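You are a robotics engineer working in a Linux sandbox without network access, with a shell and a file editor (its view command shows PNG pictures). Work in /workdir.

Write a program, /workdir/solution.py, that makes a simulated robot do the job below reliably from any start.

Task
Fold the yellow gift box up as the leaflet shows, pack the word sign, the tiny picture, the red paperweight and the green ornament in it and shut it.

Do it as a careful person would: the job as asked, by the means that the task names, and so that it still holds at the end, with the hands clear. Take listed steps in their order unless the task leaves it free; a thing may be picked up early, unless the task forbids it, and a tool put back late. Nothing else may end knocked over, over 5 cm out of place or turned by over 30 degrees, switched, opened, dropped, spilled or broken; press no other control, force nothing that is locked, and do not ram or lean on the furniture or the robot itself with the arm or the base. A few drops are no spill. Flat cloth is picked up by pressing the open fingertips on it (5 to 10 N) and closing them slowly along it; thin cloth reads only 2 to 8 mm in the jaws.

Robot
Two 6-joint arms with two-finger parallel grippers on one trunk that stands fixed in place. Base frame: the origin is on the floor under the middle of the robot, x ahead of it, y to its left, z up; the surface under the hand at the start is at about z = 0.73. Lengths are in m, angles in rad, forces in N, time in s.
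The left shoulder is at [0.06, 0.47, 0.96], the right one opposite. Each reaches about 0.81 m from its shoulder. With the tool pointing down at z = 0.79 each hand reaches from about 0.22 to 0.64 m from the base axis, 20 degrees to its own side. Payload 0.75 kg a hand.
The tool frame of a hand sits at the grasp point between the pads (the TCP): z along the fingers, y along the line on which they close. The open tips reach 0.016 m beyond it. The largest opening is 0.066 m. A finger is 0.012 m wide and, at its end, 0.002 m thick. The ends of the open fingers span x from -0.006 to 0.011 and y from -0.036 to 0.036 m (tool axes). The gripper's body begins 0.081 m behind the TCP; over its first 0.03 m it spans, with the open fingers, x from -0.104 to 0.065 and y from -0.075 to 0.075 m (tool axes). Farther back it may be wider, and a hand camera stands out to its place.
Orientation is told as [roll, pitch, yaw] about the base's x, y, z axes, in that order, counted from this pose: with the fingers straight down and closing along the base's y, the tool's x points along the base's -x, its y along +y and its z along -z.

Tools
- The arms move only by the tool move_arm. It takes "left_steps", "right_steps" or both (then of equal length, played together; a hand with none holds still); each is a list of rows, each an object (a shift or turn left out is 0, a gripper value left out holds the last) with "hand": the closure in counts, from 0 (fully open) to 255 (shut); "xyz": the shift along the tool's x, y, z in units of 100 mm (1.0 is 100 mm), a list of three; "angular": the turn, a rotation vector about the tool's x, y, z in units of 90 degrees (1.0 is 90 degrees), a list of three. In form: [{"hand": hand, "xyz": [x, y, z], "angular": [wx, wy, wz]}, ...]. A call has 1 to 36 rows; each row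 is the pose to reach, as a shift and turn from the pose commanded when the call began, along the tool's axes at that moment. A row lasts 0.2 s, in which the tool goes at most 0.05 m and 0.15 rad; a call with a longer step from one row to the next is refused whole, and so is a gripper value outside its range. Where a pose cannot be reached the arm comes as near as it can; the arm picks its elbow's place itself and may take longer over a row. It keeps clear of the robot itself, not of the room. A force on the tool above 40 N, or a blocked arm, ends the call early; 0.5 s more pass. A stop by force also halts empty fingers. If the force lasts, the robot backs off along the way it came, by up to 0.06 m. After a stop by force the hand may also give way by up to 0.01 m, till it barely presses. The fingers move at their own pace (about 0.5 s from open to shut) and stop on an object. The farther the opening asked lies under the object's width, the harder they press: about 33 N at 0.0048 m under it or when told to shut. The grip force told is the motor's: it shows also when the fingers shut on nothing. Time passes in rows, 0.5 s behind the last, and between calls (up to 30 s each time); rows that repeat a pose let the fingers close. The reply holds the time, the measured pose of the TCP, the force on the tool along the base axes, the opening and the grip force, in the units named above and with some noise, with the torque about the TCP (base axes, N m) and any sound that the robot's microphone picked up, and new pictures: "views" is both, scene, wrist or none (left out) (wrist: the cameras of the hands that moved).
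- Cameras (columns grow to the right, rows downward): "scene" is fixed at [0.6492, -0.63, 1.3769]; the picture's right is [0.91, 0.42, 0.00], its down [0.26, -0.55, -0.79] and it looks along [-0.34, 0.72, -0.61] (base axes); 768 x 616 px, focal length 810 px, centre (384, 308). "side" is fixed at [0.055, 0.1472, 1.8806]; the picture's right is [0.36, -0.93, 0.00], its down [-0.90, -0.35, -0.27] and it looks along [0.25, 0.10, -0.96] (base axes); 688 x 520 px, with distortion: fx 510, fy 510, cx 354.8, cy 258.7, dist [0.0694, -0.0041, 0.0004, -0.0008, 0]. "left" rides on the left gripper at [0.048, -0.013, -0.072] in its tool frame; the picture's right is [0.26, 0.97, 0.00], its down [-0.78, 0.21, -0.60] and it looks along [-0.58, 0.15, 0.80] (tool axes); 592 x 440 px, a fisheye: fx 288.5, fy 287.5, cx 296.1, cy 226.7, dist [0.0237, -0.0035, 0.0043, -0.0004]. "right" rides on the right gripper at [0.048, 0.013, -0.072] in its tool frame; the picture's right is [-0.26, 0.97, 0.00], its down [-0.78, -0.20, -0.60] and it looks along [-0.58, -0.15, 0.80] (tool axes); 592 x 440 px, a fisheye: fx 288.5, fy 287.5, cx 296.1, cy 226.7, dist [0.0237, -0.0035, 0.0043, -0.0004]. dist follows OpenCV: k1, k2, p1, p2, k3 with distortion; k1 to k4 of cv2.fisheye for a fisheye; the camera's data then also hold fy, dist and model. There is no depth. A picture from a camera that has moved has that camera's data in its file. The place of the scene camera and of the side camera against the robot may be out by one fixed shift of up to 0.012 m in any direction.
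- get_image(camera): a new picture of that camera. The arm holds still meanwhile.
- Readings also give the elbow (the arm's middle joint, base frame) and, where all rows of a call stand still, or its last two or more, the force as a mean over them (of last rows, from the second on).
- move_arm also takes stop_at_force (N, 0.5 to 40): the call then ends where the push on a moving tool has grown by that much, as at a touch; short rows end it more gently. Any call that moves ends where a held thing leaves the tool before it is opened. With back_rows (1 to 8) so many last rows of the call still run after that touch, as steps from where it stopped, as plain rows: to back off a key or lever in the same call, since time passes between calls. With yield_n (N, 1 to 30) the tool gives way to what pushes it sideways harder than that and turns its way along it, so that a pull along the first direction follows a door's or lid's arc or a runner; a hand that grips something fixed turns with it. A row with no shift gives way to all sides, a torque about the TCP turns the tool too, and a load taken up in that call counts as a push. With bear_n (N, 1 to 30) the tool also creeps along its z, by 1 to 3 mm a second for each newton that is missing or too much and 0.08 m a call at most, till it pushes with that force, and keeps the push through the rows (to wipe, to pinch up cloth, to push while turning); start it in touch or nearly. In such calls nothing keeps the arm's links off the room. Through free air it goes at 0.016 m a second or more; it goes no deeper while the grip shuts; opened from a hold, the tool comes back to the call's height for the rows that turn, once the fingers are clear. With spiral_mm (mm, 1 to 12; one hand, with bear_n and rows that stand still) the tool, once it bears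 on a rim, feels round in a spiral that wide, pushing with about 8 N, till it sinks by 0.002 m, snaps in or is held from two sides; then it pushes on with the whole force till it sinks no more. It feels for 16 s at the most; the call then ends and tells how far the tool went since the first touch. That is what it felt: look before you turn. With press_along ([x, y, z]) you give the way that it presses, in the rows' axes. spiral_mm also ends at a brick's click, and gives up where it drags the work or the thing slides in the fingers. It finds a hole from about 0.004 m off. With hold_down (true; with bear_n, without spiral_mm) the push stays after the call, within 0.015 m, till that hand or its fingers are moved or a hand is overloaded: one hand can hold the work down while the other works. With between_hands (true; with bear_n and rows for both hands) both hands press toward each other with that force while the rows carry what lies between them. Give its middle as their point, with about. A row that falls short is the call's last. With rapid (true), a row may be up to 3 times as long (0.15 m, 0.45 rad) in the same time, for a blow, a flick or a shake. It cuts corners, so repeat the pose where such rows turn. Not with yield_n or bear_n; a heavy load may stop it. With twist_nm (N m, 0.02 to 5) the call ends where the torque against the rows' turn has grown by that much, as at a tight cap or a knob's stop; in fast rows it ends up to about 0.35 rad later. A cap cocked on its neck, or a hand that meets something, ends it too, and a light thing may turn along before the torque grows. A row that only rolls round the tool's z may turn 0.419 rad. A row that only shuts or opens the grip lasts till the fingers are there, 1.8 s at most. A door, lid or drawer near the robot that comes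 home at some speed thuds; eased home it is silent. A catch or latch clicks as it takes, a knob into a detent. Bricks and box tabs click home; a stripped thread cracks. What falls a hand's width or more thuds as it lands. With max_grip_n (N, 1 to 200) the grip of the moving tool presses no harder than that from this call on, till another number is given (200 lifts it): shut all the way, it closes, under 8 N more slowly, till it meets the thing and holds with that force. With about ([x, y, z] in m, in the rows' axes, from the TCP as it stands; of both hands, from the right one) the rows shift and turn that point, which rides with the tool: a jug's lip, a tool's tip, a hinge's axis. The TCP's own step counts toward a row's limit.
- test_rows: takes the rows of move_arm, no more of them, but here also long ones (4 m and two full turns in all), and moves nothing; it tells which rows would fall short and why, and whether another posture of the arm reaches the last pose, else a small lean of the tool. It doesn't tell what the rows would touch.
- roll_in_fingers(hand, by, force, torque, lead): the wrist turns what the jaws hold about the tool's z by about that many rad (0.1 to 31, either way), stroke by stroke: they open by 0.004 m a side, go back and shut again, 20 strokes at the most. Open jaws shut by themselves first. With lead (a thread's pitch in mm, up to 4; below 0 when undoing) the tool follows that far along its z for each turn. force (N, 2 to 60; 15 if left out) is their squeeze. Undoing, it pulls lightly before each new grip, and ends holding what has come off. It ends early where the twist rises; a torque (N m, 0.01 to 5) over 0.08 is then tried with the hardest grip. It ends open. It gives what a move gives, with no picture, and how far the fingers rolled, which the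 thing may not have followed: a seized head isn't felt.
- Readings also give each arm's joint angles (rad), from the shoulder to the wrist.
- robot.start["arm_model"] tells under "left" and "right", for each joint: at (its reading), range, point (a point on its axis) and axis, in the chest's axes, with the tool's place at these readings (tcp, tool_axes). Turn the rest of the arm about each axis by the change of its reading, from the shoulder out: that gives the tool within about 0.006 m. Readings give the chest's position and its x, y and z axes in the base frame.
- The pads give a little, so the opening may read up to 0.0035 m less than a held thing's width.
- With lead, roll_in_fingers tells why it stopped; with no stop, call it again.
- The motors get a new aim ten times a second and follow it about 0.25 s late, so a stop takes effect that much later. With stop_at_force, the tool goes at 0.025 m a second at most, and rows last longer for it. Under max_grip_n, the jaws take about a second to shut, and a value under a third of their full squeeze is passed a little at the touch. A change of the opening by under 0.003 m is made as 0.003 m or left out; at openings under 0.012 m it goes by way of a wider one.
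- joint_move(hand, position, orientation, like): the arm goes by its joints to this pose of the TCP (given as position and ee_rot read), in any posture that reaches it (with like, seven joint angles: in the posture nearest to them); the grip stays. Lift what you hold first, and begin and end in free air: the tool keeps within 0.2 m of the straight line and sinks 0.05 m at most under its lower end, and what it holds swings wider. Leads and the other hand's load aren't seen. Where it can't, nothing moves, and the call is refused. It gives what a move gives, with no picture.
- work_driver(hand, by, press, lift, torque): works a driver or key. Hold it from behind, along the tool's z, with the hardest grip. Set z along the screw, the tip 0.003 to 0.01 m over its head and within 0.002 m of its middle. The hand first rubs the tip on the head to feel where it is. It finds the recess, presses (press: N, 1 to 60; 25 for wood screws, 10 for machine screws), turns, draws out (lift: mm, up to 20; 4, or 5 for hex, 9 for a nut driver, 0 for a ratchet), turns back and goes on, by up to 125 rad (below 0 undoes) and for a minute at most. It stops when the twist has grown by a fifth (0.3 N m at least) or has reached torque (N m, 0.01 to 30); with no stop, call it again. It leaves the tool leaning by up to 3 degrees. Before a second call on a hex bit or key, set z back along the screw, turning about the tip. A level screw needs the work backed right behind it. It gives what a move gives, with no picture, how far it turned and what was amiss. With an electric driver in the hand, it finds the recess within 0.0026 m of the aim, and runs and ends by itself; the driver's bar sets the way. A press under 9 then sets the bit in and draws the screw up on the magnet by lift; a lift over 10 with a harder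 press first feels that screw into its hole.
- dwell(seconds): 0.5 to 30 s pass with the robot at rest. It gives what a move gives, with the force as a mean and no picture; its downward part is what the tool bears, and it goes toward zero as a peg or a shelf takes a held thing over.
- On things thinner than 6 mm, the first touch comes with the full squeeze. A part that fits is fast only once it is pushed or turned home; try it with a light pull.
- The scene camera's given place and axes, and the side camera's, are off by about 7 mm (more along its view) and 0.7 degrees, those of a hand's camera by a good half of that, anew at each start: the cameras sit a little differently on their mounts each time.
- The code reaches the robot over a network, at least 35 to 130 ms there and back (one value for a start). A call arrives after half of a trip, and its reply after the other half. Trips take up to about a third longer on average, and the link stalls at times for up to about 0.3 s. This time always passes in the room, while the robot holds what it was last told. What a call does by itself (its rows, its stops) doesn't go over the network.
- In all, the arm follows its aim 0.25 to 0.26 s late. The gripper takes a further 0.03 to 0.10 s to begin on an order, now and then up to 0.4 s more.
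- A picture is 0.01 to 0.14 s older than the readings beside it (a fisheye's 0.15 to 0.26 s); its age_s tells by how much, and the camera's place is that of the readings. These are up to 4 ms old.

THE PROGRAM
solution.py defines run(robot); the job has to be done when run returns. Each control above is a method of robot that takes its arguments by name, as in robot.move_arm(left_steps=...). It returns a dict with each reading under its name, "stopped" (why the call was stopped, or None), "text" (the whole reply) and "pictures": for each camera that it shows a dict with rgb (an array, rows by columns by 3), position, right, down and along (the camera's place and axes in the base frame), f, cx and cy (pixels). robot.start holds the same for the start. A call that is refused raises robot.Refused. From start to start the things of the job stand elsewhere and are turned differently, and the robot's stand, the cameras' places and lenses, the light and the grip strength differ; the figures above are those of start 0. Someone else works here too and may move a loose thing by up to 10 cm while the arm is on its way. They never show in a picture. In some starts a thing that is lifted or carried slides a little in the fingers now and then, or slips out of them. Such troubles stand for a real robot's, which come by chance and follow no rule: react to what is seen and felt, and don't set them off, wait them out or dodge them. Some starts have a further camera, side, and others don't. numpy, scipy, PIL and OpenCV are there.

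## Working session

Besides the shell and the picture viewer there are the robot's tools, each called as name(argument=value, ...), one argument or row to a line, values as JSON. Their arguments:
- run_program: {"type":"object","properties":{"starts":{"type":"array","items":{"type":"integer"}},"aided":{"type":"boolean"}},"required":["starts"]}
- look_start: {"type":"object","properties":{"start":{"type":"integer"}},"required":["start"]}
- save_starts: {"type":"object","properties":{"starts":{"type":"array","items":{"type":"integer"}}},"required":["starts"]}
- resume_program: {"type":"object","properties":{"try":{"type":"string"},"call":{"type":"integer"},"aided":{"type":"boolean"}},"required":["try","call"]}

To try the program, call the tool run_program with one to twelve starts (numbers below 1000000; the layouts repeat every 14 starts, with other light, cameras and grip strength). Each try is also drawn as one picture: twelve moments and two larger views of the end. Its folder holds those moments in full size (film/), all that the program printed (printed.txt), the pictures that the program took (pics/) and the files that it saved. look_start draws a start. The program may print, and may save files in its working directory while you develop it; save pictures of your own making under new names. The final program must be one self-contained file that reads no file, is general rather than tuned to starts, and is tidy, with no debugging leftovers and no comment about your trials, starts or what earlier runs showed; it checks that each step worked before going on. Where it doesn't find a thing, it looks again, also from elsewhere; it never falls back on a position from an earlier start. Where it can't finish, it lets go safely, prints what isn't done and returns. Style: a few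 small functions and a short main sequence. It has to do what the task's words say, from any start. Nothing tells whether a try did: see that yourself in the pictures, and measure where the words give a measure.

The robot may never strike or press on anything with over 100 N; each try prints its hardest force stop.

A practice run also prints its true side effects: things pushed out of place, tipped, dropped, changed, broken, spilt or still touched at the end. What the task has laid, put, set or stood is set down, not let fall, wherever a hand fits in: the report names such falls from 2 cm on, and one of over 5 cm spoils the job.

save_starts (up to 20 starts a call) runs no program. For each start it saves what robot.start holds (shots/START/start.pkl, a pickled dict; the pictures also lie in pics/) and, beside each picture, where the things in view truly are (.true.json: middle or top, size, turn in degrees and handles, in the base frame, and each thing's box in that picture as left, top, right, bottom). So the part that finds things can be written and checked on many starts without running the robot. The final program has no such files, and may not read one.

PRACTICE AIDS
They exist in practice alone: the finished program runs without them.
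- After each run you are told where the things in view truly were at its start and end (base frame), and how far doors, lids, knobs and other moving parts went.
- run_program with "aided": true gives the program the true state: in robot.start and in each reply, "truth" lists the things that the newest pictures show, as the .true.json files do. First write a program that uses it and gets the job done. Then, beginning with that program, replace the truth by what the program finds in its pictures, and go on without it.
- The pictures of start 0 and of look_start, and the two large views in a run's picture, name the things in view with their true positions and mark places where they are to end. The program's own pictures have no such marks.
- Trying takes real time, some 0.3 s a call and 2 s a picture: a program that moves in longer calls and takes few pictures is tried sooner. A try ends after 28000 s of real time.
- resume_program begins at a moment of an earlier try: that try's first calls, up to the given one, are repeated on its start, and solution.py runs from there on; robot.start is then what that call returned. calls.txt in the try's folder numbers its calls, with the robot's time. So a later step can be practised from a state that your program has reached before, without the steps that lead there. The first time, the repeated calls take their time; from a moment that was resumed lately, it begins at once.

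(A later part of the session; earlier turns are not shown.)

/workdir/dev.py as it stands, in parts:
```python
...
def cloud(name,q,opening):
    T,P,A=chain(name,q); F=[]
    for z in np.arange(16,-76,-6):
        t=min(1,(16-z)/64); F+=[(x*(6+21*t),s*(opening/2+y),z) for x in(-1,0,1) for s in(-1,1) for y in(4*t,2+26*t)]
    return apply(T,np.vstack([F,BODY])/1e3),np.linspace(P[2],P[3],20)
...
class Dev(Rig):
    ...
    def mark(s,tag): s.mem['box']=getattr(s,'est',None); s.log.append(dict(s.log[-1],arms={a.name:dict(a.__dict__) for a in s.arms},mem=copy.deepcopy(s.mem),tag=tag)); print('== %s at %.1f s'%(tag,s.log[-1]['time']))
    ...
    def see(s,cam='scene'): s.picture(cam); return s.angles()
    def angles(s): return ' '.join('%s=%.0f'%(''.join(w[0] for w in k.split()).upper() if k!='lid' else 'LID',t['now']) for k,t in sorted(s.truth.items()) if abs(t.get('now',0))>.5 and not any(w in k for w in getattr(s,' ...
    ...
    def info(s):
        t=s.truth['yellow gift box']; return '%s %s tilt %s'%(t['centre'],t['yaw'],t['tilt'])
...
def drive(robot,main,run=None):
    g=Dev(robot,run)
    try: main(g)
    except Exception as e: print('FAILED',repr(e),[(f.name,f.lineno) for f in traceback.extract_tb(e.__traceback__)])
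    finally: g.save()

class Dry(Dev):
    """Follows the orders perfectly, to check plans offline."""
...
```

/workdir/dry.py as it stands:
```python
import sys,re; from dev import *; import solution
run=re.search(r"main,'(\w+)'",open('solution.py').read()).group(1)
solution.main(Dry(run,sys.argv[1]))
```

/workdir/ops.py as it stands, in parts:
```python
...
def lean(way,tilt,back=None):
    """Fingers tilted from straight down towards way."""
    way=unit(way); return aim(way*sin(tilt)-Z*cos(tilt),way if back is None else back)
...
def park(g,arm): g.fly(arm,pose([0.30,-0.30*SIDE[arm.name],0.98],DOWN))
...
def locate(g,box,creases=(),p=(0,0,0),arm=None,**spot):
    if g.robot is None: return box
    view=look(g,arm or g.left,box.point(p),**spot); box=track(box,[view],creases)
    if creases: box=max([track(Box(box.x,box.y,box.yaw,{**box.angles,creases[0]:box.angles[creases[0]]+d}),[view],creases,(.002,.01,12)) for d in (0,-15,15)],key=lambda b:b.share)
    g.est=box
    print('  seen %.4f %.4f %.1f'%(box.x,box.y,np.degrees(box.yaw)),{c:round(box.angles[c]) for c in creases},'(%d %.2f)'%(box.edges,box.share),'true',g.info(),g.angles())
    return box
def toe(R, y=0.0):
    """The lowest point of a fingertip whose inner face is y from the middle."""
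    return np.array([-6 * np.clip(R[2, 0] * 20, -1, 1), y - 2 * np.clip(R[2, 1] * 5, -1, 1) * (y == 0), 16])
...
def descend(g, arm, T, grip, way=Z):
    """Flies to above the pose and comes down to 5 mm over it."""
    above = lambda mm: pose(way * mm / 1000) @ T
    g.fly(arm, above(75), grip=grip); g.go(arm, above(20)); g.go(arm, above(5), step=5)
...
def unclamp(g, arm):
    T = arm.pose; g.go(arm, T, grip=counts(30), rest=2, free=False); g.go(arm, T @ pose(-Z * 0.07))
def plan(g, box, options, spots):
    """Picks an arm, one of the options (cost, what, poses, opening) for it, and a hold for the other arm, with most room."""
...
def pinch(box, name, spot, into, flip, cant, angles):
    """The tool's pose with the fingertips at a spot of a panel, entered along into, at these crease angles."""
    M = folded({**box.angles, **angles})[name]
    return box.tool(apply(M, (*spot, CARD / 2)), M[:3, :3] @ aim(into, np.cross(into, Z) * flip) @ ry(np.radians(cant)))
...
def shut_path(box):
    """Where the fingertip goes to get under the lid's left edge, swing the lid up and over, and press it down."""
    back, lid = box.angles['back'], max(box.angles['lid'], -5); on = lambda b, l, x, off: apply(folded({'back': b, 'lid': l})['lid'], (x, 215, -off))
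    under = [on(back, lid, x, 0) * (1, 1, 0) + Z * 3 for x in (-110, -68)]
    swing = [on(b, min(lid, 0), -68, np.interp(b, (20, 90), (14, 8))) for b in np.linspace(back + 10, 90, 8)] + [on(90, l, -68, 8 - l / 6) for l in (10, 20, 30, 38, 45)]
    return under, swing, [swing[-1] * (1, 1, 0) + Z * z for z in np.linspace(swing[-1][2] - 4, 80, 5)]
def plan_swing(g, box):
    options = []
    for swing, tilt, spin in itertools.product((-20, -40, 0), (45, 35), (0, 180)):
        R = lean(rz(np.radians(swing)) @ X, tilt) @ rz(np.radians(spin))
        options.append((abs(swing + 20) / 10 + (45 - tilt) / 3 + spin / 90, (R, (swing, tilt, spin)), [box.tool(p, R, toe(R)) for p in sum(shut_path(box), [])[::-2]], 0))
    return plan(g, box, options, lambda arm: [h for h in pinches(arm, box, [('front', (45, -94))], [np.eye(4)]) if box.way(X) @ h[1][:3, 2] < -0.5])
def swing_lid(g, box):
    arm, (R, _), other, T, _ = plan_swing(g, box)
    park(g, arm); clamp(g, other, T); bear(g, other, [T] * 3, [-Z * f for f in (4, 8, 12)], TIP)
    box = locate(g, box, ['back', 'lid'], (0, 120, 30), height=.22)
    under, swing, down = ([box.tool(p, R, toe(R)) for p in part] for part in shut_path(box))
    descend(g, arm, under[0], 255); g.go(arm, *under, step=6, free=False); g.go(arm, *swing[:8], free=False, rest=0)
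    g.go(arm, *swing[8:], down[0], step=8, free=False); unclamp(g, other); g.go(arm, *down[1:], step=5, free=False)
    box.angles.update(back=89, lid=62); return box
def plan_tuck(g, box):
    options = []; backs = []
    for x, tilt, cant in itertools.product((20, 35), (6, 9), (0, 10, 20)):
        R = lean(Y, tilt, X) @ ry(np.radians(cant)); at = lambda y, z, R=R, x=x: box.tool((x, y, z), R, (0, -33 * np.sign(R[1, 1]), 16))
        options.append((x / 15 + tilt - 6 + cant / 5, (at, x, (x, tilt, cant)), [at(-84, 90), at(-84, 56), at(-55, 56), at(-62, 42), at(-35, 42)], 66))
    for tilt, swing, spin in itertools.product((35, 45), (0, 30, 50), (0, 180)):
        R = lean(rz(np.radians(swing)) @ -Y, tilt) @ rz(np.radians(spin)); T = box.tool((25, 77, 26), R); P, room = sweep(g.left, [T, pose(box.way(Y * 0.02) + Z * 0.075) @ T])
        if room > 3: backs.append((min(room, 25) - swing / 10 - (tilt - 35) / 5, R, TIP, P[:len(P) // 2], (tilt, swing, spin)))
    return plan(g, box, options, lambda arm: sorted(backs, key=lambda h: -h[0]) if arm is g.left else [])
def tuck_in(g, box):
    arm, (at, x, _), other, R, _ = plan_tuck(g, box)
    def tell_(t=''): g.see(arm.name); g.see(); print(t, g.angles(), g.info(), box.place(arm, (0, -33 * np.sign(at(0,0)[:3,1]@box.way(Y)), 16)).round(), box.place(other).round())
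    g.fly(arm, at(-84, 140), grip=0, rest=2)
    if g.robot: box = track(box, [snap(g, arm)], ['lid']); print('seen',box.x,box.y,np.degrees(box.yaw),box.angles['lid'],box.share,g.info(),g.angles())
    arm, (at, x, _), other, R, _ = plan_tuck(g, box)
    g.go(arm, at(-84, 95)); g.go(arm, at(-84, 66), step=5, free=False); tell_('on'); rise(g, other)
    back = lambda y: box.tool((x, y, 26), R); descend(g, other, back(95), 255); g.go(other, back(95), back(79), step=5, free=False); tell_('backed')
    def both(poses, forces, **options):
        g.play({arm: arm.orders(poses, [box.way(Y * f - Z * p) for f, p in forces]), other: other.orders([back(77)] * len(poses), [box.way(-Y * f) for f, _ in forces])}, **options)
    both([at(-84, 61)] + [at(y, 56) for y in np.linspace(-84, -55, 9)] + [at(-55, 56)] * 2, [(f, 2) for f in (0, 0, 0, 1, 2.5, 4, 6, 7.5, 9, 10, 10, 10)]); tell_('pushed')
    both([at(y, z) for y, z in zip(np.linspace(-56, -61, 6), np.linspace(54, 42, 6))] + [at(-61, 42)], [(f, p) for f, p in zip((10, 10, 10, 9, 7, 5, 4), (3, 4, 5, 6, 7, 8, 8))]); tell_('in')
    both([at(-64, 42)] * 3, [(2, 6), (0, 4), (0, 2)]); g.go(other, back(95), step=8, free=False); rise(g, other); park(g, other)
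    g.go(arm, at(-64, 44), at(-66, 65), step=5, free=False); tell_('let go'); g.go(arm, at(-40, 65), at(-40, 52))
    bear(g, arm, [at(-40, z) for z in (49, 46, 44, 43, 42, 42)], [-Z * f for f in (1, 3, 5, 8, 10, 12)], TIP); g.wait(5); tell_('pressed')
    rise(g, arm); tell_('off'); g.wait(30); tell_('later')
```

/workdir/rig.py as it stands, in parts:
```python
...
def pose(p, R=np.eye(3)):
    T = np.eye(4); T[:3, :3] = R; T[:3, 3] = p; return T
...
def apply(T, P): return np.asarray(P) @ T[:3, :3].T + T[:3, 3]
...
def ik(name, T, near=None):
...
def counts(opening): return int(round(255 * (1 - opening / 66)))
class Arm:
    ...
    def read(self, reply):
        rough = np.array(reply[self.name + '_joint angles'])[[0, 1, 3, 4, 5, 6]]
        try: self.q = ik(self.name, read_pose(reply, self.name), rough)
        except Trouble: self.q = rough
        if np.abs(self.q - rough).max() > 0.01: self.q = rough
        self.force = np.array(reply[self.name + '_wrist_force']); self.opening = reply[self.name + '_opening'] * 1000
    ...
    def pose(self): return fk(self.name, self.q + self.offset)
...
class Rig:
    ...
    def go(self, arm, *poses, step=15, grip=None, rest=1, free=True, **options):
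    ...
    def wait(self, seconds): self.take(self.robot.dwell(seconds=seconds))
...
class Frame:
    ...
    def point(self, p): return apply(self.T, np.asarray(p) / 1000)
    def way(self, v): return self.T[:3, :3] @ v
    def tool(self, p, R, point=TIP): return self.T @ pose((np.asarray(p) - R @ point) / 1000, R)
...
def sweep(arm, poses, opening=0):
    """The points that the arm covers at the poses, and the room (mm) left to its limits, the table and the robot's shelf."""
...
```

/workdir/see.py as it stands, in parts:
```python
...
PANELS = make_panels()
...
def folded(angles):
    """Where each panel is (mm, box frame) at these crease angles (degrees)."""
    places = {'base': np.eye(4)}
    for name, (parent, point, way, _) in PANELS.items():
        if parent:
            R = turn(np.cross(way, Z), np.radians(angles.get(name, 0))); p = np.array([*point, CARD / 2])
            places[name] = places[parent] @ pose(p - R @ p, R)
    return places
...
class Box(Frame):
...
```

View /workdir/pics/m.png

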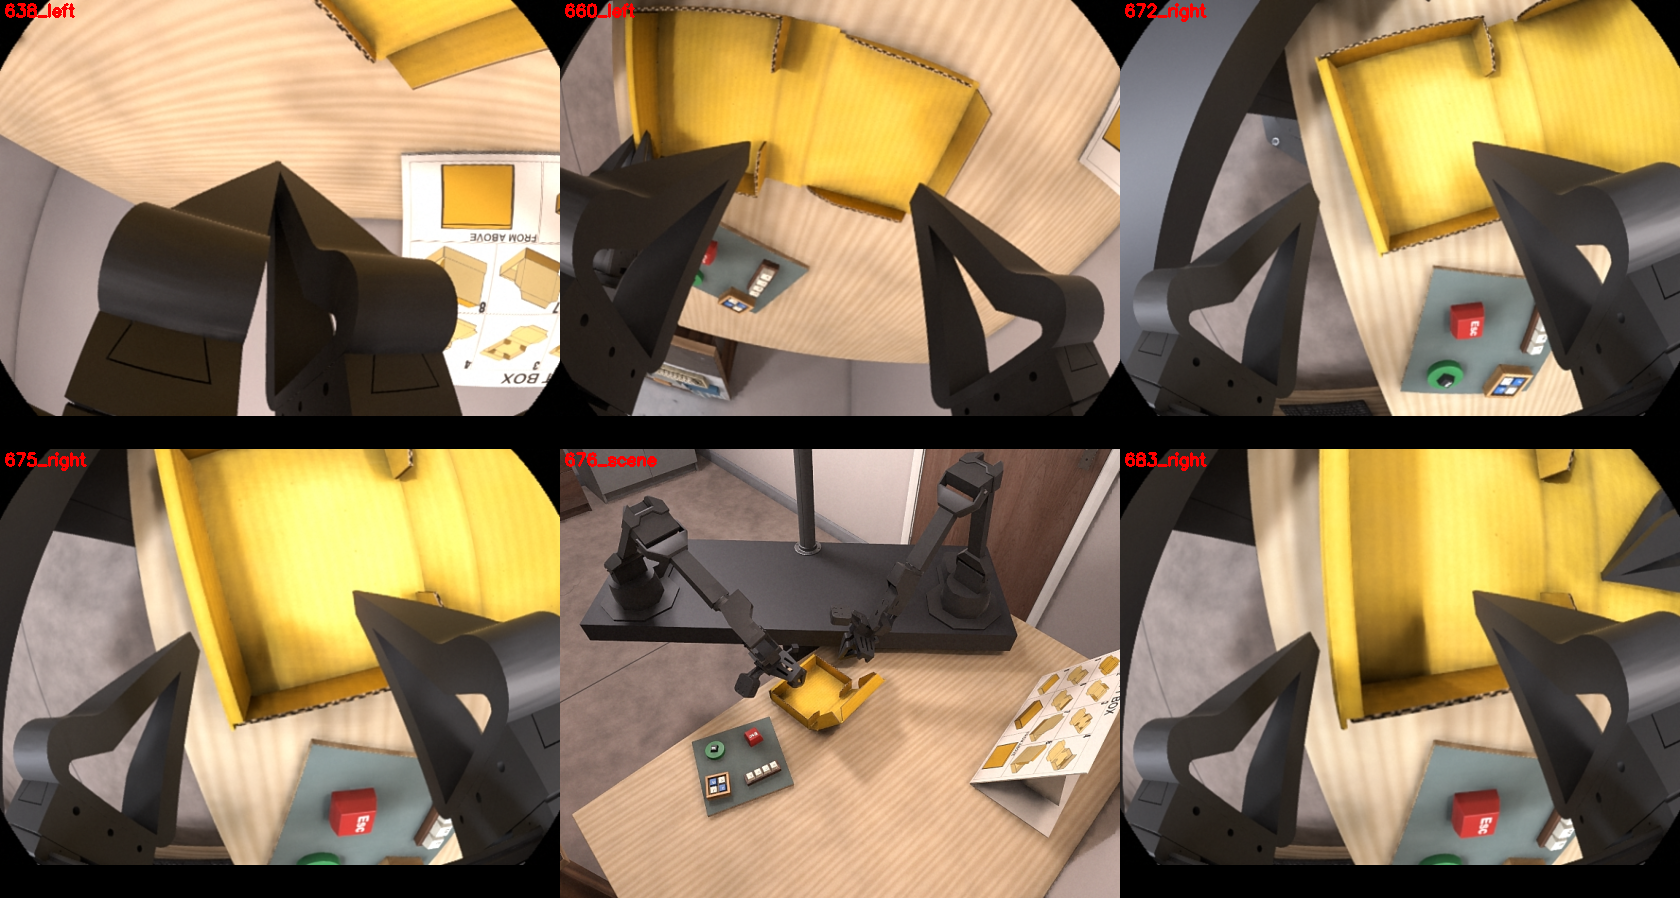

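```bash
cd /workdir && cat > t3.py <<'E'
from dev import *; from ops import *
g=Dry('058_start1','station')
def dense(box,names):
    M=folded(box.angles); out=[]
    for n in names:
        O=np.float32(PANELS[n][3]); gx,gy=np.meshgrid(np.arange(O[:,0].min(),O[:,0].max()+1,3),np.arange(O[:,1].min(),O[:,1].max()+1,3))
        P=np.array([(x,y,1.5) for x,y in zip(gx.ravel(),gy.ravel()) if cv2.pointPolygonTest(O,(float(x),float(y)),False)>=0]); out.append(box.point(apply(M[n],P)))
    return np.vstack(out)
for x,y,cant in [(45,-94,35),(52,-97,35),(58,-99,30),(30,-94,50),(45,-99,50),(48,-99,45),(62,-97,20)]:
    box=Box(.315,.08,np.radians(-42),{('side',1):90,('side',-1):90,'front':90,('wing',1):98,'tuck':64,'back':88})
    T=pose(box.way(Y*.0035))@pinch(box,'front',(x,y),Y,1,cant,{'front':90}); P=cloud('right',ik('right',T),9)[0]; t=cKDTree(P)
    row=[]
    for l in (20,30,35,40,45,50,55):
        box.angles['lid']=l; row.append('%3.0f'%(1e3*t.query(dense(box,['lid','tuck',('wing',1)]))[0].min()))
    print(x,y,cant,'side %.0f'%(1e3*t.query(dense(box,[('side',1)]))[0].min()),'room %.0f'%sweep(g.right,[T],30)[1],' '.join(row))
E
python3 t3.py
```

```text
45 -94 35 side 6 room 48  10   5   3   2   2   2   1
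52 -97 35 side 4 room 51  14  11  10   7   2   2   4
58 -99 30 side 5 room 61  12   9   8   7   3   4   4
30 -94 50 side 2 room 5  16  11  10   7   2   0   2
45 -99 50 side 2 room 10  28  25  20   9   7   3   2
48 -99 45 side 2 room 24  24  22  17   7   6   3   3
62 -97 20 side 6 room 65   3   1   1   1   2   2   2
```

```bash
cd /workdir && python3 - <<'E'
s=open('ops.py').read()
s=s.replace("[on(90, l, -68, 8 - l / 6) for l in (10, 20, 30, 38, 45)]","[on(88, l, x, 0) for l, x in ((5, -55), (13, -42), (21, -35), (29, -35), (35, -35))]")
s=s.replace("np.linspace(swing[-1][2] - 4, 80, 5)]","np.linspace(swing[-1][2] - 5, 76, 7)]")
s=s.replace("[('front', (45, -94))], [np.eye(4)]) if box.way(X) @ h[1][:3, 2] < -0.5]","[('front', (52, -97))], [np.eye(4)]) if -0.7 < box.way(X) @ h[1][:3, 2] < -0.5]")
s=s.replace("g.go(arm, *swing[8:], down[0], step=8, free=False); unclamp(g, other); g.go(arm, *down[1:], step=5, free=False)","g.go(arm, *swing[8:], down[0], step=8, free=False); print(g.see(),g.info()); unclamp(g, other); print(g.see(),g.info()); g.go(arm, *down[1:], step=5, free=False); print(g.see(),g.info())")
open('ops.py','w').write(s)
E
cat > solution.py <<'E'
import sys; sys.path.insert(0,'/workdir')
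from dev import *; from ops import *
def run(robot): drive(robot,main,'058_start1')
def main(g):
    g.hide=['front','top','inner','ear','side']; box=g.est
    box=swing_lid(g,box); g.est=box; g.mark('swung'); tuck_in(g,box)
E
python3 dry.py station | grep -E 'plan|!!|Trouble|Error|shift'
```

```text
  plan 24 left (-40, 45, 0) hold ('front', (52, -97), 0, 1, 35)
  plan 23 right (35, 6, 20) hold (45, 30, 0)
  plan 23 right (35, 6, 20) hold (45, 30, 0)
```

resume_program(
  try="runs/058_start1",
  call=575,
  aided=true,
)

```text
start 1: the program ran to its end; ended at 1676 s after 61 calls; force stops 0; side effects: none; picture: runs/059_start1/film.png
truly, at the start (base frame, m): yellow gift box middle [0.292, 0.093, 0.731], turned -47.0 degrees; word sign middle [0.559, -0.056, 0.75], turned -60.0 degrees; yellow gift box inside top [0.293, 0.094, 0.733], turned -47.0 degrees; tiny picture middle [0.596, -0.151, 0.748], turned -74.0 degrees; red paperweight middle [0.466, -0.092, 0.751], turned -52.0 degrees; green ornament middle [0.504, -0.179, 0.75], turned -86.0 degrees; yellow gift box back wall middle [0.358, 0.154, 0.731], turned to -0.0 degrees (shut 90.0, open 0.0); yellow gift box right back ear middle [0.429, 0.076, 0.731], turned to 0.0 degrees (shut 90.0, open 0.0); yellow gift box right side middle [0.363, 0.015, 0.731], turned to 0.0 degrees (shut 90.0, open 0.0); yellow gift box left back ear middle [0.287, 0.231, 0.731], turned to 0.0 degrees (shut 90.0, open 0.0); yellow gift box lid middle [0.421, 0.211, 0.731], turned to -0.0 degrees (shut 90.0, open 0.0); yellow gift box left side middle [0.221, 0.17, 0.731], turned to 0.0 degrees (shut 90.0, open 0.0); yellow gift box right front ear middle [0.296, -0.046, 0.731], turned to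 0.0 degrees (shut 90.0, open 0.0); yellow gift box front wall middle [0.225, 0.032, 0.731], turned to -0.0 degrees (shut 90.0, open 0.0); yellow gift box right lid wing middle [0.488, 0.143, 0.731], turned to 0.0 degrees (shut 90.0, open 0.0); yellow gift box left lid wing middle [0.358, 0.283, 0.731], turned to 0.0 degrees (shut 90.0, open 0.0)
truly, at the end (base frame, m): yellow gift box middle [0.296, -0.026, 0.731], turned -27.0 degrees; word sign middle [0.56, -0.056, 0.75], turned -60.0 degrees; yellow gift box inside top [0.297, -0.024, 0.733], turned -27.0 degrees; tiny picture middle [0.597, -0.151, 0.748], turned -74.0 degrees; red paperweight middle [0.467, -0.092, 0.751], turned -52.0 degrees; green ornament middle [0.505, -0.179, 0.75], turned -86.0 degrees; yellow gift box lid middle [0.364, 0.105, 0.802], turned to 11.5 degrees (shut 90.0, open 0.0); yellow gift box lid flap middle [0.381, 0.139, 0.864], turned to 67.8 degrees (shut 90.0, open 0.0); yellow gift box left lid wing middle [0.289, 0.134, 0.814], turned to 94.6 degrees (shut 90.0, open 0.0); yellow gift box right lid wing middle [0.429, 0.061, 0.814], turned to 102.9 degrees (shut 90.0, open 0.0); yellow gift box back wall middle [0.336, 0.051, 0.743], turned to 35.6 degrees (shut 90.0, open 0.0); yellow gift box left back ear middle [0.27, 0.063, 0.751], turned to 91.2 degrees (shut 90.0, open 0.0); yellow gift box right back ear middle [0.382, 0.004, 0.75], turned to 94.3 degrees (shut 90.0, open 0.0); yellow gift box left side middle [0.22, 0.014, 0.751], turned to 89.0 degrees (shut 90.0, open 0.0); yellow gift box right side middle [0.371, -0.065, 0.751], turned to 91.7 degrees (shut 90.0, open 0.0); yellow gift box wall top middle [0.265, -0.086, 0.771], turned to 86.0 degrees (shut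 90.0, open 0.0)
truly, parts that move: yellow gift box back wall turns from 90 (shut) to 0 (open) degrees: -0 at the start, -0 to 49.4 on the way, 35.6 at the end; yellow gift box right back ear turns from 90 (shut) to 0 (open) degrees: 0 at the start, 0 to 94.6 on the way, 94.3 at the end; yellow gift box right side turns from 90 (shut) to 0 (open) degrees: 0 at the start, 0 to 91.8 on the way, 91.7 at the end; yellow gift box left back ear turns from 90 (shut) to 0 (open) degrees: 0 at the start, 0 to 92.7 on the way, 91.2 at the end; yellow gift box lid turns from 90 (shut) to 0 (open) degrees: -0 at the start, -3.4 to 30.4 on the way, 11.5 at the end; yellow gift box left side turns from 90 (shut) to 0 (open) degrees: 0 at the start, 0 to 89.1 on the way, 89 at the end; yellow gift box right front ear turns from 90 (shut) to 0 (open) degrees: 0 at the start, 0 to 0 on the way, 0 at the end; yellow gift box front wall turns from 90 (shut) to 0 (open) degrees: -0 at the start, -0 to 90.6 on the way, 89.2 at the end
restored 592 1541.9 1541.9 station
  plan 24 left (-40, 45, 0) hold ('front', (52, -97), 0, 1, 35)
  grip 8.7
  seen 0.3151 0.0769 -41.5 {'back': 7, 'lid': -1} (947 0.79) true [0.31, 0.07, 0.732] -43.0 tilt 0 BW=7 LLW=95 LID=-3 LF=73 RLW=103
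BW=7 LLW=95 LID=30 LF=73 RLW=103 [0.313, 0.067, 0.732] -44.0 tilt 0
BW=7 LLW=95 LID=29 LF=73 RLW=103 [0.31, 0.064, 0.731] -43.0 tilt 0
BW=47 LLW=95 LID=13 LF=73 RLW=103 [0.271, -0.045, 0.731] -15.0 tilt 0
== swung at 1589.5 s
  plan 23 right (35, 6, 20) hold (45, 30, 0)
seen 0.32246061307468515 0.10722092119228999 -37.151889605201895 75.16940472931485 0.3996316386208281 [0.271, -0.045, 0.731] -15.0 tilt 0 BW=47 LLW=95 LID=13 LF=73 RLW=103
  plan 21 right (35, 9, 10) hold (45, 0, 180)
on BW=47 LLW=95 LID=13 LF=73 RLW=103 [0.271, -0.045, 0.731] -15.0 tilt 0 [ 35. -86.  66.] [-21. -11.  79.]
   !! hands within 3 mm at 1600s
backed BW=40 LLW=95 LID=13 LF=68 RLW=103 [0.295, -0.063, 0.731] -16.0 tilt 0 [ 36. -87.  62.] [35. 80. 26.]
pushed BW=38 LLW=95 LID=12 LF=68 RLW=103 [0.292, -0.034, 0.732] -28.0 tilt 0 [ 43. -50.  59.] [33. 44. 30.]
in BW=36 LLW=95 LID=12 LF=68 RLW=103 [0.292, -0.033, 0.733] -28.0 tilt 1 [ 41. -62.  41.] [33. 61. 29.]
let go BW=36 LLW=95 LID=12 LF=68 RLW=103 [0.292, -0.033, 0.731] -27.0 tilt 0 [ 34. -69.  62.] [-136.  141.  234.]
pressed BW=34 LLW=95 LID=12 LF=68 RLW=103 [0.294, -0.029, 0.753] -27.0 tilt 18 [ 37. -49.  22.] [-137.  141.  233.]
off BW=36 LLW=95 LID=12 LF=68 RLW=103 [0.296, -0.026, 0.731] -27.0 tilt 0 [ 37. -49.  92.] [-137.  141.  233.]
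later BW=36 LLW=95 LID=12 LF=68 RLW=103 [0.296, -0.026, 0.731] -27.0 tilt 0 [ 37. -46. 102.] [-138.  141.  234.]
```

```bash
cd /workdir
python3 - <<'E'
s=open('ops.py').read()
s=s.replace("unclamp(g, other); print(g.see(),g.info()); g.go(arm, *down[1:], step=5, free=False); print(g.see(),g.info())","""unclamp(g, other); print(g.see(),g.info())
    block = lambda y: box.tool((-10, y, 26), lean(rz(np.radians(20)) @ Y, 38)); g.fly(other, block(-95) @ pose(-Z * 0.04), grip=255); g.go(other, block(-95), block(-80), step=8, free=False)
    g.go(arm, *down[1:], step=5, free=False); print(g.see(),g.info()); g.go(other, block(-95) @ pose(-Z * 0.06)); print(g.see(),g.info())""")
s=s.replace("print('seen',box.x","assert box.share>.6; print('seen',box.x")
open('ops.py','w').write(s)
E
python3 dry.py station | grep -E 'plan|!!|Trouble|Error|shift'
```

```text
  plan 24 left (-40, 45, 0) hold ('front', (52, -97), 0, 1, 35)
   !! joints right [ 0.766  0.452  1.352 -2.732  0.104  1.315] [1.208 0.73  2.075 0.542 1.232 2.791]
   !! joints right [ 1.19   0.503  1.891 -2.901  0.091  2.848] [ 1.207  0.635  2.04  -2.79   0.133  2.959]
   !! joints right [ 1.195  0.384  1.954 -2.84   0.088  2.489] [ 1.209  0.566  2.124 -2.425  0.102  2.893]
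  plan 23 right (35, 6, 20) hold (45, 30, 0)
   !! joints right [ 0.961  0.415  1.254 -2.335  0.13   1.613] [1.199 0.641 2.082 0.346 1.198 2.46 ]
  plan 23 right (35, 6, 20) hold (45, 30, 0)
```

resume_program(
  try="runs/058_start1",
  call=575,
  aided=true,
)

```text
start 1: the program ran to its end; ended at 1597 s after 22 calls; force stops 0; side effects: gift box lid is still touched; picture: runs/060_start1/film.png
truly, at the start (base frame, m): yellow gift box middle [0.292, 0.093, 0.731], turned -47.0 degrees; word sign middle [0.559, -0.056, 0.75], turned -60.0 degrees; yellow gift box inside top [0.293, 0.094, 0.733], turned -47.0 degrees; tiny picture middle [0.596, -0.151, 0.748], turned -74.0 degrees; red paperweight middle [0.466, -0.092, 0.751], turned -52.0 degrees; green ornament middle [0.504, -0.179, 0.75], turned -86.0 degrees; yellow gift box back wall middle [0.358, 0.154, 0.731], turned to -0.0 degrees (shut 90.0, open 0.0); yellow gift box right back ear middle [0.429, 0.076, 0.731], turned to 0.0 degrees (shut 90.0, open 0.0); yellow gift box right side middle [0.363, 0.015, 0.731], turned to 0.0 degrees (shut 90.0, open 0.0); yellow gift box left back ear middle [0.287, 0.231, 0.731], turned to 0.0 degrees (shut 90.0, open 0.0); yellow gift box lid middle [0.421, 0.211, 0.731], turned to -0.0 degrees (shut 90.0, open 0.0); yellow gift box left side middle [0.221, 0.17, 0.731], turned to 0.0 degrees (shut 90.0, open 0.0); yellow gift box right front ear middle [0.296, -0.046, 0.731], turned to 0.0 degrees (shut 90.0, open 0.0); yellow gift box front wall middle [0.225, 0.032, 0.731], turned to -0.0 degrees (shut 90.0, open 0.0); yellow gift box right lid wing middle [0.488, 0.143, 0.731], turned to 0.0 degrees (shut 90.0, open 0.0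); yellow gift box left lid wing middle [0.358, 0.283, 0.731], turned to 0.0 degrees (shut 90.0, open 0.0)
truly, at the end (base frame, m): yellow gift box middle [0.312, 0.068, 0.731], turned -44.0 degrees; word sign middle [0.559, -0.056, 0.75], turned -60.0 degrees; yellow gift box inside top [0.313, 0.069, 0.733], turned -44.0 degrees; tiny picture middle [0.596, -0.151, 0.748], turned -74.0 degrees; red paperweight middle [0.466, -0.092, 0.751], turned -52.0 degrees; green ornament middle [0.504, -0.179, 0.75], turned -86.0 degrees; yellow gift box wall top middle [0.265, 0.019, 0.771], turned to 85.9 degrees (shut 90.0, open 0.0); yellow gift box front wall middle [0.262, 0.017, 0.751], turned to 89.2 degrees (shut 90.0, open 0.0); yellow gift box inner wall middle [0.267, 0.022, 0.752], turned to 93.0 degrees (shut 90.0, open 0.0); yellow gift box left lid wing middle [0.269, 0.139, 0.821], turned to 94.7 degrees (shut 90.0, open 0.0); yellow gift box lid flap middle [0.302, 0.058, 0.878], turned to 72.6 degrees (shut 90.0, open 0.0); yellow gift box lid middle [0.336, 0.093, 0.826], turned to 31.2 degrees (shut 90.0, open 0.0); yellow gift box left front ear middle [0.22, 0.062, 0.751], turned to 89.5 degrees (shut 90.0, open 0.0); yellow gift box left back ear middle [0.312, 0.159, 0.751], turned to 92.8 degrees (shut 90.0, open 0.0); yellow gift box left side middle [0.25, 0.127, 0.751], turned to 89.0 degrees (shut 90.0, open 0.0); yellow gift box right lid wing middle [0.383, 0.03, 0.821], turned to 103.0 degrees (shut 90.0, open 0.0)
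truly, parts that move: yellow gift box back wall turns from 90 (shut) to 0 (open) degrees: -0 at the start, -0 to 6.6 on the way, 6.6 at the end; yellow gift box right back ear turns from 90 (shut) to 0 (open) degrees: 0 at the start, 0 to 94.6 on the way, 94.6 at the end; yellow gift box right side turns from 90 (shut) to 0 (open) degrees: 0 at the start, 0 to 91.8 on the way, 91.7 at the end; yellow gift box left back ear turns from 90 (shut) to 0 (open) degrees: 0 at the start, 0 to 92.8 on the way, 92.8 at the end; yellow gift box lid turns from 90 (shut) to 0 (open) degrees: -0 at the start, -3.1 to 33 on the way, 31.2 at the end; yellow gift box left side turns from 90 (shut) to 0 (open) degrees: 0 at the start, 0 to 89.1 on the way, 89 at the end; yellow gift box right front ear turns from 90 (shut) to 0 (open) degrees: 0 at the start, 0 to 0 on the way, 0 at the end; yellow gift box front wall turns from 90 (shut) to 0 (open) degrees: -0 at the start, -0 to 90.6 on the way, 89.2 at the end
restored 592 1541.9 1541.9 station
  plan 24 left (-40, 45, 0) hold ('front', (52, -97), 0, 1, 35)
  grip 8.7
  seen 0.3158 0.0783 -41.6 {'back': 5, 'lid': 0} (952 0.78) true [0.311, 0.072, 0.731] -43.0 tilt 0 BW=7 LLW=95 LID=-3 LF=73 RLW=103
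BW=7 LLW=95 LID=33 LF=73 RLW=103 [0.315, 0.071, 0.732] -45.0 tilt 0
BW=7 LLW=95 LID=32 LF=73 RLW=103 [0.313, 0.069, 0.731] -44.0 tilt 0
   !! joints right [ 0.767  0.449  1.319 -2.95   0.102  1.327] [1.199 0.746 2.081 0.529 1.26  2.993]
   !! joints right [ 1.186  0.493  1.899 -3.145  0.094  3.014] [ 1.202  0.635  2.047 -2.972  0.136  3.179]
   >> 1597s right hand out of reach, approached as far as the arm can: row 5 (row 5: the arm would meet the robot's body; short by 0.009 m and 0.0 rad)
FAILED Trouble('the arm fell short') [('drive', 57), ('main', 6), ('swing_lid', 332), ('go', 135), ('play', 44), ('send', 45), ('play', 127)]
```

```bash
cd /workdir && python3 - <<'E'
s=open('ops.py').read()
s=s.replace("block = lambda y: box.tool((-10, y, 26), lean(rz(np.radians(20)) @ Y, 38));","R = max([lean(rz(np.radians(w)) @ Y, t) @ rz(np.radians(n)) for w in (35, 50) for t in (45, 52) for n in (0, 90, -90, 180)], key=lambda R: sweep(other, [box.tool((-10, y, 26), R) @ pose(-Z * d) for y, d in ((-80, 0), (-95, 0.06))])[1])\n    block = lambda y: box.tool((-10, y, 26), R);")
open('ops.py','w').write(s)
E
python3 dry.py station | grep -E 'plan|!!|Trouble|Error|shift'
```

```text
  plan 24 left (-40, 45, 0) hold ('front', (52, -97), 0, 1, 35)
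  plan 23 right (35, 6, 20) hold (45, 30, 0)
  plan 23 right (35, 6, 20) hold (45, 30, 0)
```

resume_program(
  try="runs/058_start1",
  call=575,
  aided=true,
)

```text
start 1: the program ran to its end; ended at 1608 s after 27 calls; force stops 0; side effects: gift box lid is still touched; picture: runs/061_start1/film.png
truly, at the start (base frame, m): yellow gift box middle [0.292, 0.093, 0.731], turned -47.0 degrees; word sign middle [0.559, -0.056, 0.75], turned -60.0 degrees; yellow gift box inside top [0.293, 0.094, 0.733], turned -47.0 degrees; tiny picture middle [0.596, -0.151, 0.748], turned -74.0 degrees; red paperweight middle [0.466, -0.092, 0.751], turned -52.0 degrees; green ornament middle [0.504, -0.179, 0.75], turned -86.0 degrees; yellow gift box back wall middle [0.358, 0.154, 0.731], turned to -0.0 degrees (shut 90.0, open 0.0); yellow gift box right back ear middle [0.429, 0.076, 0.731], turned to 0.0 degrees (shut 90.0, open 0.0); yellow gift box right side middle [0.363, 0.015, 0.731], turned to 0.0 degrees (shut 90.0, open 0.0); yellow gift box left back ear middle [0.287, 0.231, 0.731], turned to 0.0 degrees (shut 90.0, open 0.0); yellow gift box lid middle [0.421, 0.211, 0.731], turned to -0.0 degrees (shut 90.0, open 0.0); yellow gift box left side middle [0.221, 0.17, 0.731], turned to 0.0 degrees (shut 90.0, open 0.0); yellow gift box right front ear middle [0.296, -0.046, 0.731], turned to 0.0 degrees (shut 90.0, open 0.0); yellow gift box front wall middle [0.225, 0.032, 0.731], turned to -0.0 degrees (shut 90.0, open 0.0); yellow gift box right lid wing middle [0.488, 0.143, 0.731], turned to 0.0 degrees (shut 90.0, open 0.0); yellow gift box left lid wing middle [0.358, 0.283, 0.731], turned to 0.0 degrees (shut 90.0, open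 0.0)
truly, at the end (base frame, m): yellow gift box middle [0.24, 0.0, 0.732], turned -13.0 degrees; word sign middle [0.559, -0.056, 0.75], turned -60.0 degrees; yellow gift box inside top [0.24, 0.002, 0.733], turned -13.0 degrees; tiny picture middle [0.596, -0.151, 0.748], turned -74.0 degrees; red paperweight middle [0.466, -0.092, 0.751], turned -52.0 degrees; green ornament middle [0.504, -0.179, 0.75], turned -86.0 degrees; yellow gift box lid middle [0.265, 0.112, 0.826], turned to 14.7 degrees (shut 90.0, open 0.0); yellow gift box right lid wing middle [0.338, 0.082, 0.833], turned to 102.9 degrees (shut 90.0, open 0.0); yellow gift box lid flap middle [0.267, 0.121, 0.897], turned to 72.5 degrees (shut 90.0, open 0.0); yellow gift box back wall middle [0.258, 0.08, 0.748], turned to 55.6 degrees (shut 90.0, open 0.0); yellow gift box right back ear middle [0.316, 0.05, 0.751], turned to 94.3 degrees (shut 90.0, open 0.0); yellow gift box left lid wing middle [0.185, 0.117, 0.833], turned to 94.6 degrees (shut 90.0, open 0.0); yellow gift box left back ear middle [0.193, 0.079, 0.752], turned to 91.4 degrees (shut 90.0, open 0.0); yellow gift box right side middle [0.323, -0.019, 0.752], turned to 91.6 degrees (shut 90.0, open 0.0); yellow gift box wall top middle [0.225, -0.066, 0.771], turned to 86.0 degrees (shut 90.0, open 0.0); yellow gift box inner wall middle [0.226, -0.062, 0.752], turned to 92.9 degrees (shut 90.0, open 0.0)
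truly, parts that move: yellow gift box back wall turns from 90 (shut) to 0 (open) degrees: -0 at the start, -0 to 86.2 on the way, 55.6 at the end; yellow gift box right back ear turns from 90 (shut) to 0 (open) degrees: 0 at the start, 0 to 94.6 on the way, 94.3 at the end; yellow gift box right side turns from 90 (shut) to 0 (open) degrees: 0 at the start, 0 to 91.8 on the way, 91.6 at the end; yellow gift box left back ear turns from 90 (shut) to 0 (open) degrees: 0 at the start, 0 to 91.4 on the way, 91.4 at the end; yellow gift box lid turns from 90 (shut) to 0 (open) degrees: -0 at the start, -3.2 to 32.9 on the way, 14.7 at the end; yellow gift box left side turns from 90 (shut) to 0 (open) degrees: 0 at the start, 0 to 89.1 on the way, 89 at the end; yellow gift box right front ear turns from 90 (shut) to 0 (open) degrees: 0 at the start, 0 to 0 on the way, 0 at the end; yellow gift box front wall turns from 90 (shut) to 0 (open) degrees: -0 at the start, -0 to 90.6 on the way, 89.2 at the end
restored 592 1541.9 1541.9 station
  plan 24 left (-40, 45, 0) hold ('front', (52, -97), 0, 1, 35)
  grip 8.7
  seen 0.3155 0.0779 -41.6 {'back': 5, 'lid': 0} (950 0.79) true [0.31, 0.072, 0.731] -43.0 tilt 0 BW=6 LLW=95 LID=-3 LF=73 RLW=103
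BW=6 LLW=95 LID=33 LF=73 RLW=103 [0.315, 0.071, 0.732] -45.0 tilt 0
BW=50 LLW=95 LID=14 LF=73 RLW=103 [0.235, -0.033, 0.731] -21.0 tilt 0
BW=56 LLW=95 LID=15 LF=73 RLW=103 [0.24, 0.001, 0.731] -13.0 tilt 0
BW=56 LLW=95 LID=15 LF=73 RLW=103 [0.24, 0.001, 0.731] -13.0 tilt 0
== swung at 1600.3 s
  plan 23 right (35, 6, 20) hold (45, 30, 0)
FAILED AssertionError() [('drive', 57), ('main', 6), ('tuck_in', 349)]
```

```bash
cd /workdir
python3 - <<'E'
s=open('ops.py').read()
a=s.index("    g.go(arm, *swing[8:], down[0]"); b=s.index('def plan_tuck')
s=s[:a]+'''    g.go(arm, *swing[8:11], step=8, free=False); g.wait(8); g.go(arm, *swing[9:2:-1], free=False, rest=0); g.go(arm, swing[3] @ pose(-Z * 0.07)); park(g, arm); unclamp(g, other); park(g, other)
    box.angles.update(back=52, lid=10); return locate(g, box, ['back', 'lid'], (0, 60, 60), height=.24)
def plan_lower(g, box):
    on = lambda b, l, off=0: apply(folded({'back': b, 'lid': l})['lid'], (-10, 182, -off)); b, l = box.angles['back'], box.angles['lid']
    path = [on(b, l, 35), on(b, l, 8)] + [on(a, l) for a in np.linspace(b + 5, 90, 4)] + [on(90, a) for a in np.linspace(l + 8, 64, 7)]; options = []; blocks = []
    for tilt, swing, spin in itertools.product((45, 52), (0, 25, 45), (0, 180)):
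        R = lean(rz(np.radians(swing)) @ -Y, tilt) @ rz(np.radians(spin)); poses = [box.tool(p, R, toe(R)) for p in path]
        options.append((swing / 10 + (tilt - 45) / 3 + spin / 90, (poses, (tilt, swing, spin)), poses[::3], 0))
    for tilt, cant, spin in itertools.product((35, 28), (0, 20), (0, 180)):
        R = ry(np.radians(cant)) @ lean(Y, tilt) @ rz(np.radians(spin)); T = box.tool((-5, -78, 26), R); P, room = sweep(g.right, [T, pose(box.way(-Y * 0.015)) @ T @ pose(-Z * 0.07)], 50)
        if room > 3: blocks.append((min(room, 25) - cant / 10 - (35 - tilt) / 3, T, TIP, P[:len(P) // 2], (tilt, cant, spin)))
    return plan(g, box, options, lambda arm: sorted(blocks, key=lambda h: -h[0]) if arm is g.right else [])
def lower_lid(g, box):
    arm, (poses, _), other, T, _ = plan_lower(g, box); clear = pose(box.way(-Y * 0.015)) @ T; park(g, arm)
    descend(g, other, clear, counts(50), -T[:3, 2]); g.go(other, clear, T, step=5, free=False)
    descend(g, arm, poses[0], 255, -poses[0][:3, 2]); g.go(arm, *poses[:6], step=10, free=False); print(g.see(), g.info()); g.go(arm, *poses[6:], step=8, free=False); print(g.see(), g.info())
    g.go(other, clear, clear @ pose(-Z * 0.07)); print(g.see(), g.info()); box.angles.update(back=89, lid=62); return box
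'''+s[b:]
open('ops.py','w').write(s)
s=open('solution.py').read()
s=s.replace("g.mark('swung');","g.mark('raised'); box=lower_lid(g,box); g.est=box; g.mark('swung');")
open('solution.py','w').write(s)
E
python3 dry.py station | grep -E 'plan|!!|Trouble|Error|shift'
```

```text
  plan 24 left (-40, 45, 0) hold ('front', (52, -97), 0, 1, 35)
  plan 7 left (45, 0, 0) hold (28, 20, 0)
  plan 23 right (35, 6, 20) hold (45, 30, 0)
   !! hands within 12 mm at 30s
  plan 23 right (35, 6, 20) hold (45, 30, 0)
```

resume_program(
  try="runs/058_start1",
  call=575,
  aided=true,
)

```text
start 1: the program ran to its end; ended at 1657 s after 40 calls; force stops 0; side effects: gift box lid is still touched; picture: runs/062_start1/film.png
truly, at the start (base frame, m): yellow gift box middle [0.292, 0.093, 0.731], turned -47.0 degrees; word sign middle [0.559, -0.056, 0.75], turned -60.0 degrees; yellow gift box inside top [0.293, 0.094, 0.733], turned -47.0 degrees; tiny picture middle [0.596, -0.151, 0.748], turned -74.0 degrees; red paperweight middle [0.466, -0.092, 0.751], turned -52.0 degrees; green ornament middle [0.504, -0.179, 0.75], turned -86.0 degrees; yellow gift box back wall middle [0.358, 0.154, 0.731], turned to -0.0 degrees (shut 90.0, open 0.0); yellow gift box right back ear middle [0.429, 0.076, 0.731], turned to 0.0 degrees (shut 90.0, open 0.0); yellow gift box right side middle [0.363, 0.015, 0.731], turned to 0.0 degrees (shut 90.0, open 0.0); yellow gift box left back ear middle [0.287, 0.231, 0.731], turned to 0.0 degrees (shut 90.0, open 0.0); yellow gift box lid middle [0.421, 0.211, 0.731], turned to -0.0 degrees (shut 90.0, open 0.0); yellow gift box left side middle [0.221, 0.17, 0.731], turned to 0.0 degrees (shut 90.0, open 0.0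); yellow gift box right front ear middle [0.296, -0.046, 0.731], turned to 0.0 degrees (shut 90.0, open 0.0); yellow gift box front wall middle [0.225, 0.032, 0.731], turned to -0.0 degrees (shut 90.0, open 0.0); yellow gift box right lid wing middle [0.488, 0.143, 0.731], turned to 0.0 degrees (shut 90.0, open 0.0); yellow gift box left lid wing middle [0.358, 0.283, 0.731], turned to 0.0 degrees (shut 90.0, open 0.0)
truly, at the end (base frame, m): yellow gift box middle [0.247, -0.054, 0.731], turned -23.0 degrees; word sign middle [0.559, -0.056, 0.75], turned -60.0 degrees; yellow gift box inside top [0.247, -0.052, 0.733], turned -23.0 degrees; tiny picture middle [0.596, -0.151, 0.748], turned -74.0 degrees; red paperweight middle [0.466, -0.092, 0.751], turned -52.0 degrees; green ornament middle [0.504, -0.179, 0.75], turned -86.0 degrees; yellow gift box lid middle [0.297, 0.065, 0.819], turned to 3.1 degrees (shut 90.0, open 0.0); yellow gift box lid flap middle [0.307, 0.088, 0.886], turned to 72.6 degrees (shut 90.0, open 0.0); yellow gift box right lid wing middle [0.364, 0.024, 0.829], turned to 102.0 degrees (shut 90.0, open 0.0); yellow gift box left lid wing middle [0.219, 0.086, 0.829], turned to 94.5 degrees (shut 90.0, open 0.0); yellow gift box back wall middle [0.279, 0.022, 0.748], turned to 54.4 degrees (shut 90.0, open 0.0); yellow gift box right back ear middle [0.33, -0.018, 0.751], turned to 95.3 degrees (shut 90.0, open 0.0); yellow gift box left back ear middle [0.214, 0.032, 0.751], turned to 91.9 degrees (shut 90.0, open 0.0); yellow gift box right side middle [0.325, -0.087, 0.751], turned to 91.4 degrees (shut 90.0, open 0.0); yellow gift box wall top middle [0.22, -0.116, 0.771], turned to 85.7 degrees (shut 90.0, open 0.0); yellow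 gift box left side middle [0.168, -0.02, 0.751], turned to 88.7 degrees (shut 90.0, open 0.0)
truly, parts that move: yellow gift box back wall turns from 90 (shut) to 0 (open) degrees: -0 at the start, -0 to 92 on the way, 54.4 at the end; yellow gift box right back ear turns from 90 (shut) to 0 (open) degrees: 0 at the start, 0 to 122.7 on the way, 95.3 at the end; yellow gift box right side turns from 90 (shut) to 0 (open) degrees: 0 at the start, 0 to 91.8 on the way, 91.4 at the end; yellow gift box left back ear turns from 90 (shut) to 0 (open) degrees: 0 at the start, 0 to 122.9 on the way, 91.9 at the end; yellow gift box lid turns from 90 (shut) to 0 (open) degrees: -0 at the start, -3.2 to 17.4 on the way, 3.1 at the end; yellow gift box left side turns from 90 (shut) to 0 (open) degrees: 0 at the start, 0 to 89.1 on the way, 88.7 at the end; yellow gift box right front ear turns from 90 (shut) to 0 (open) degrees: 0 at the start, 0 to 0 on the way, 0 at the end; yellow gift box front wall turns from 90 (shut) to 0 (open) degrees: -0 at the start, -0 to 90.7 on the way, 90.6 at the end
restored 592 1541.9 1541.9 station
  plan 24 left (-40, 45, 0) hold ('front', (52, -97), 0, 1, 35)
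  grip 8.7
  seen 0.3158 0.0778 -41.6 {'back': 5, 'lid': 1} (950 0.79) true [0.31, 0.072, 0.731] -43.0 tilt 0 BW=6 LLW=95 LID=-3 LF=73 RLW=103
  seen 0.3183 0.0780 -43.5 {'back': 45, 'lid': 4} (1063 0.81) true [0.313, 0.071, 0.731] -44.0 tilt 0 BW=47 LLW=95 LID=3 LF=73 RLW=103
== raised at 1614.0 s
  plan 8 left (45, 0, 0) hold (28, 20, 0)
BW=60 LLW=95 LID=4 LF=73 RLW=103 [0.315, 0.075, 0.77] -45.0 tilt 33
BW=92 LLW=95 LID=2 LF=73 RLW=102 [0.314, 0.067, 0.754] -47.0 tilt 19
BW=91 LLW=95 LID=3 LF=73 RLW=102 [0.291, 0.014, 0.771] -25.0 tilt 26
== swung at 1650.8 s
  plan 23 right (35, 6, 20) hold (45, 30, 0)
FAILED AssertionError() [('drive', 57), ('main', 6), ('tuck_in', 361)]
```

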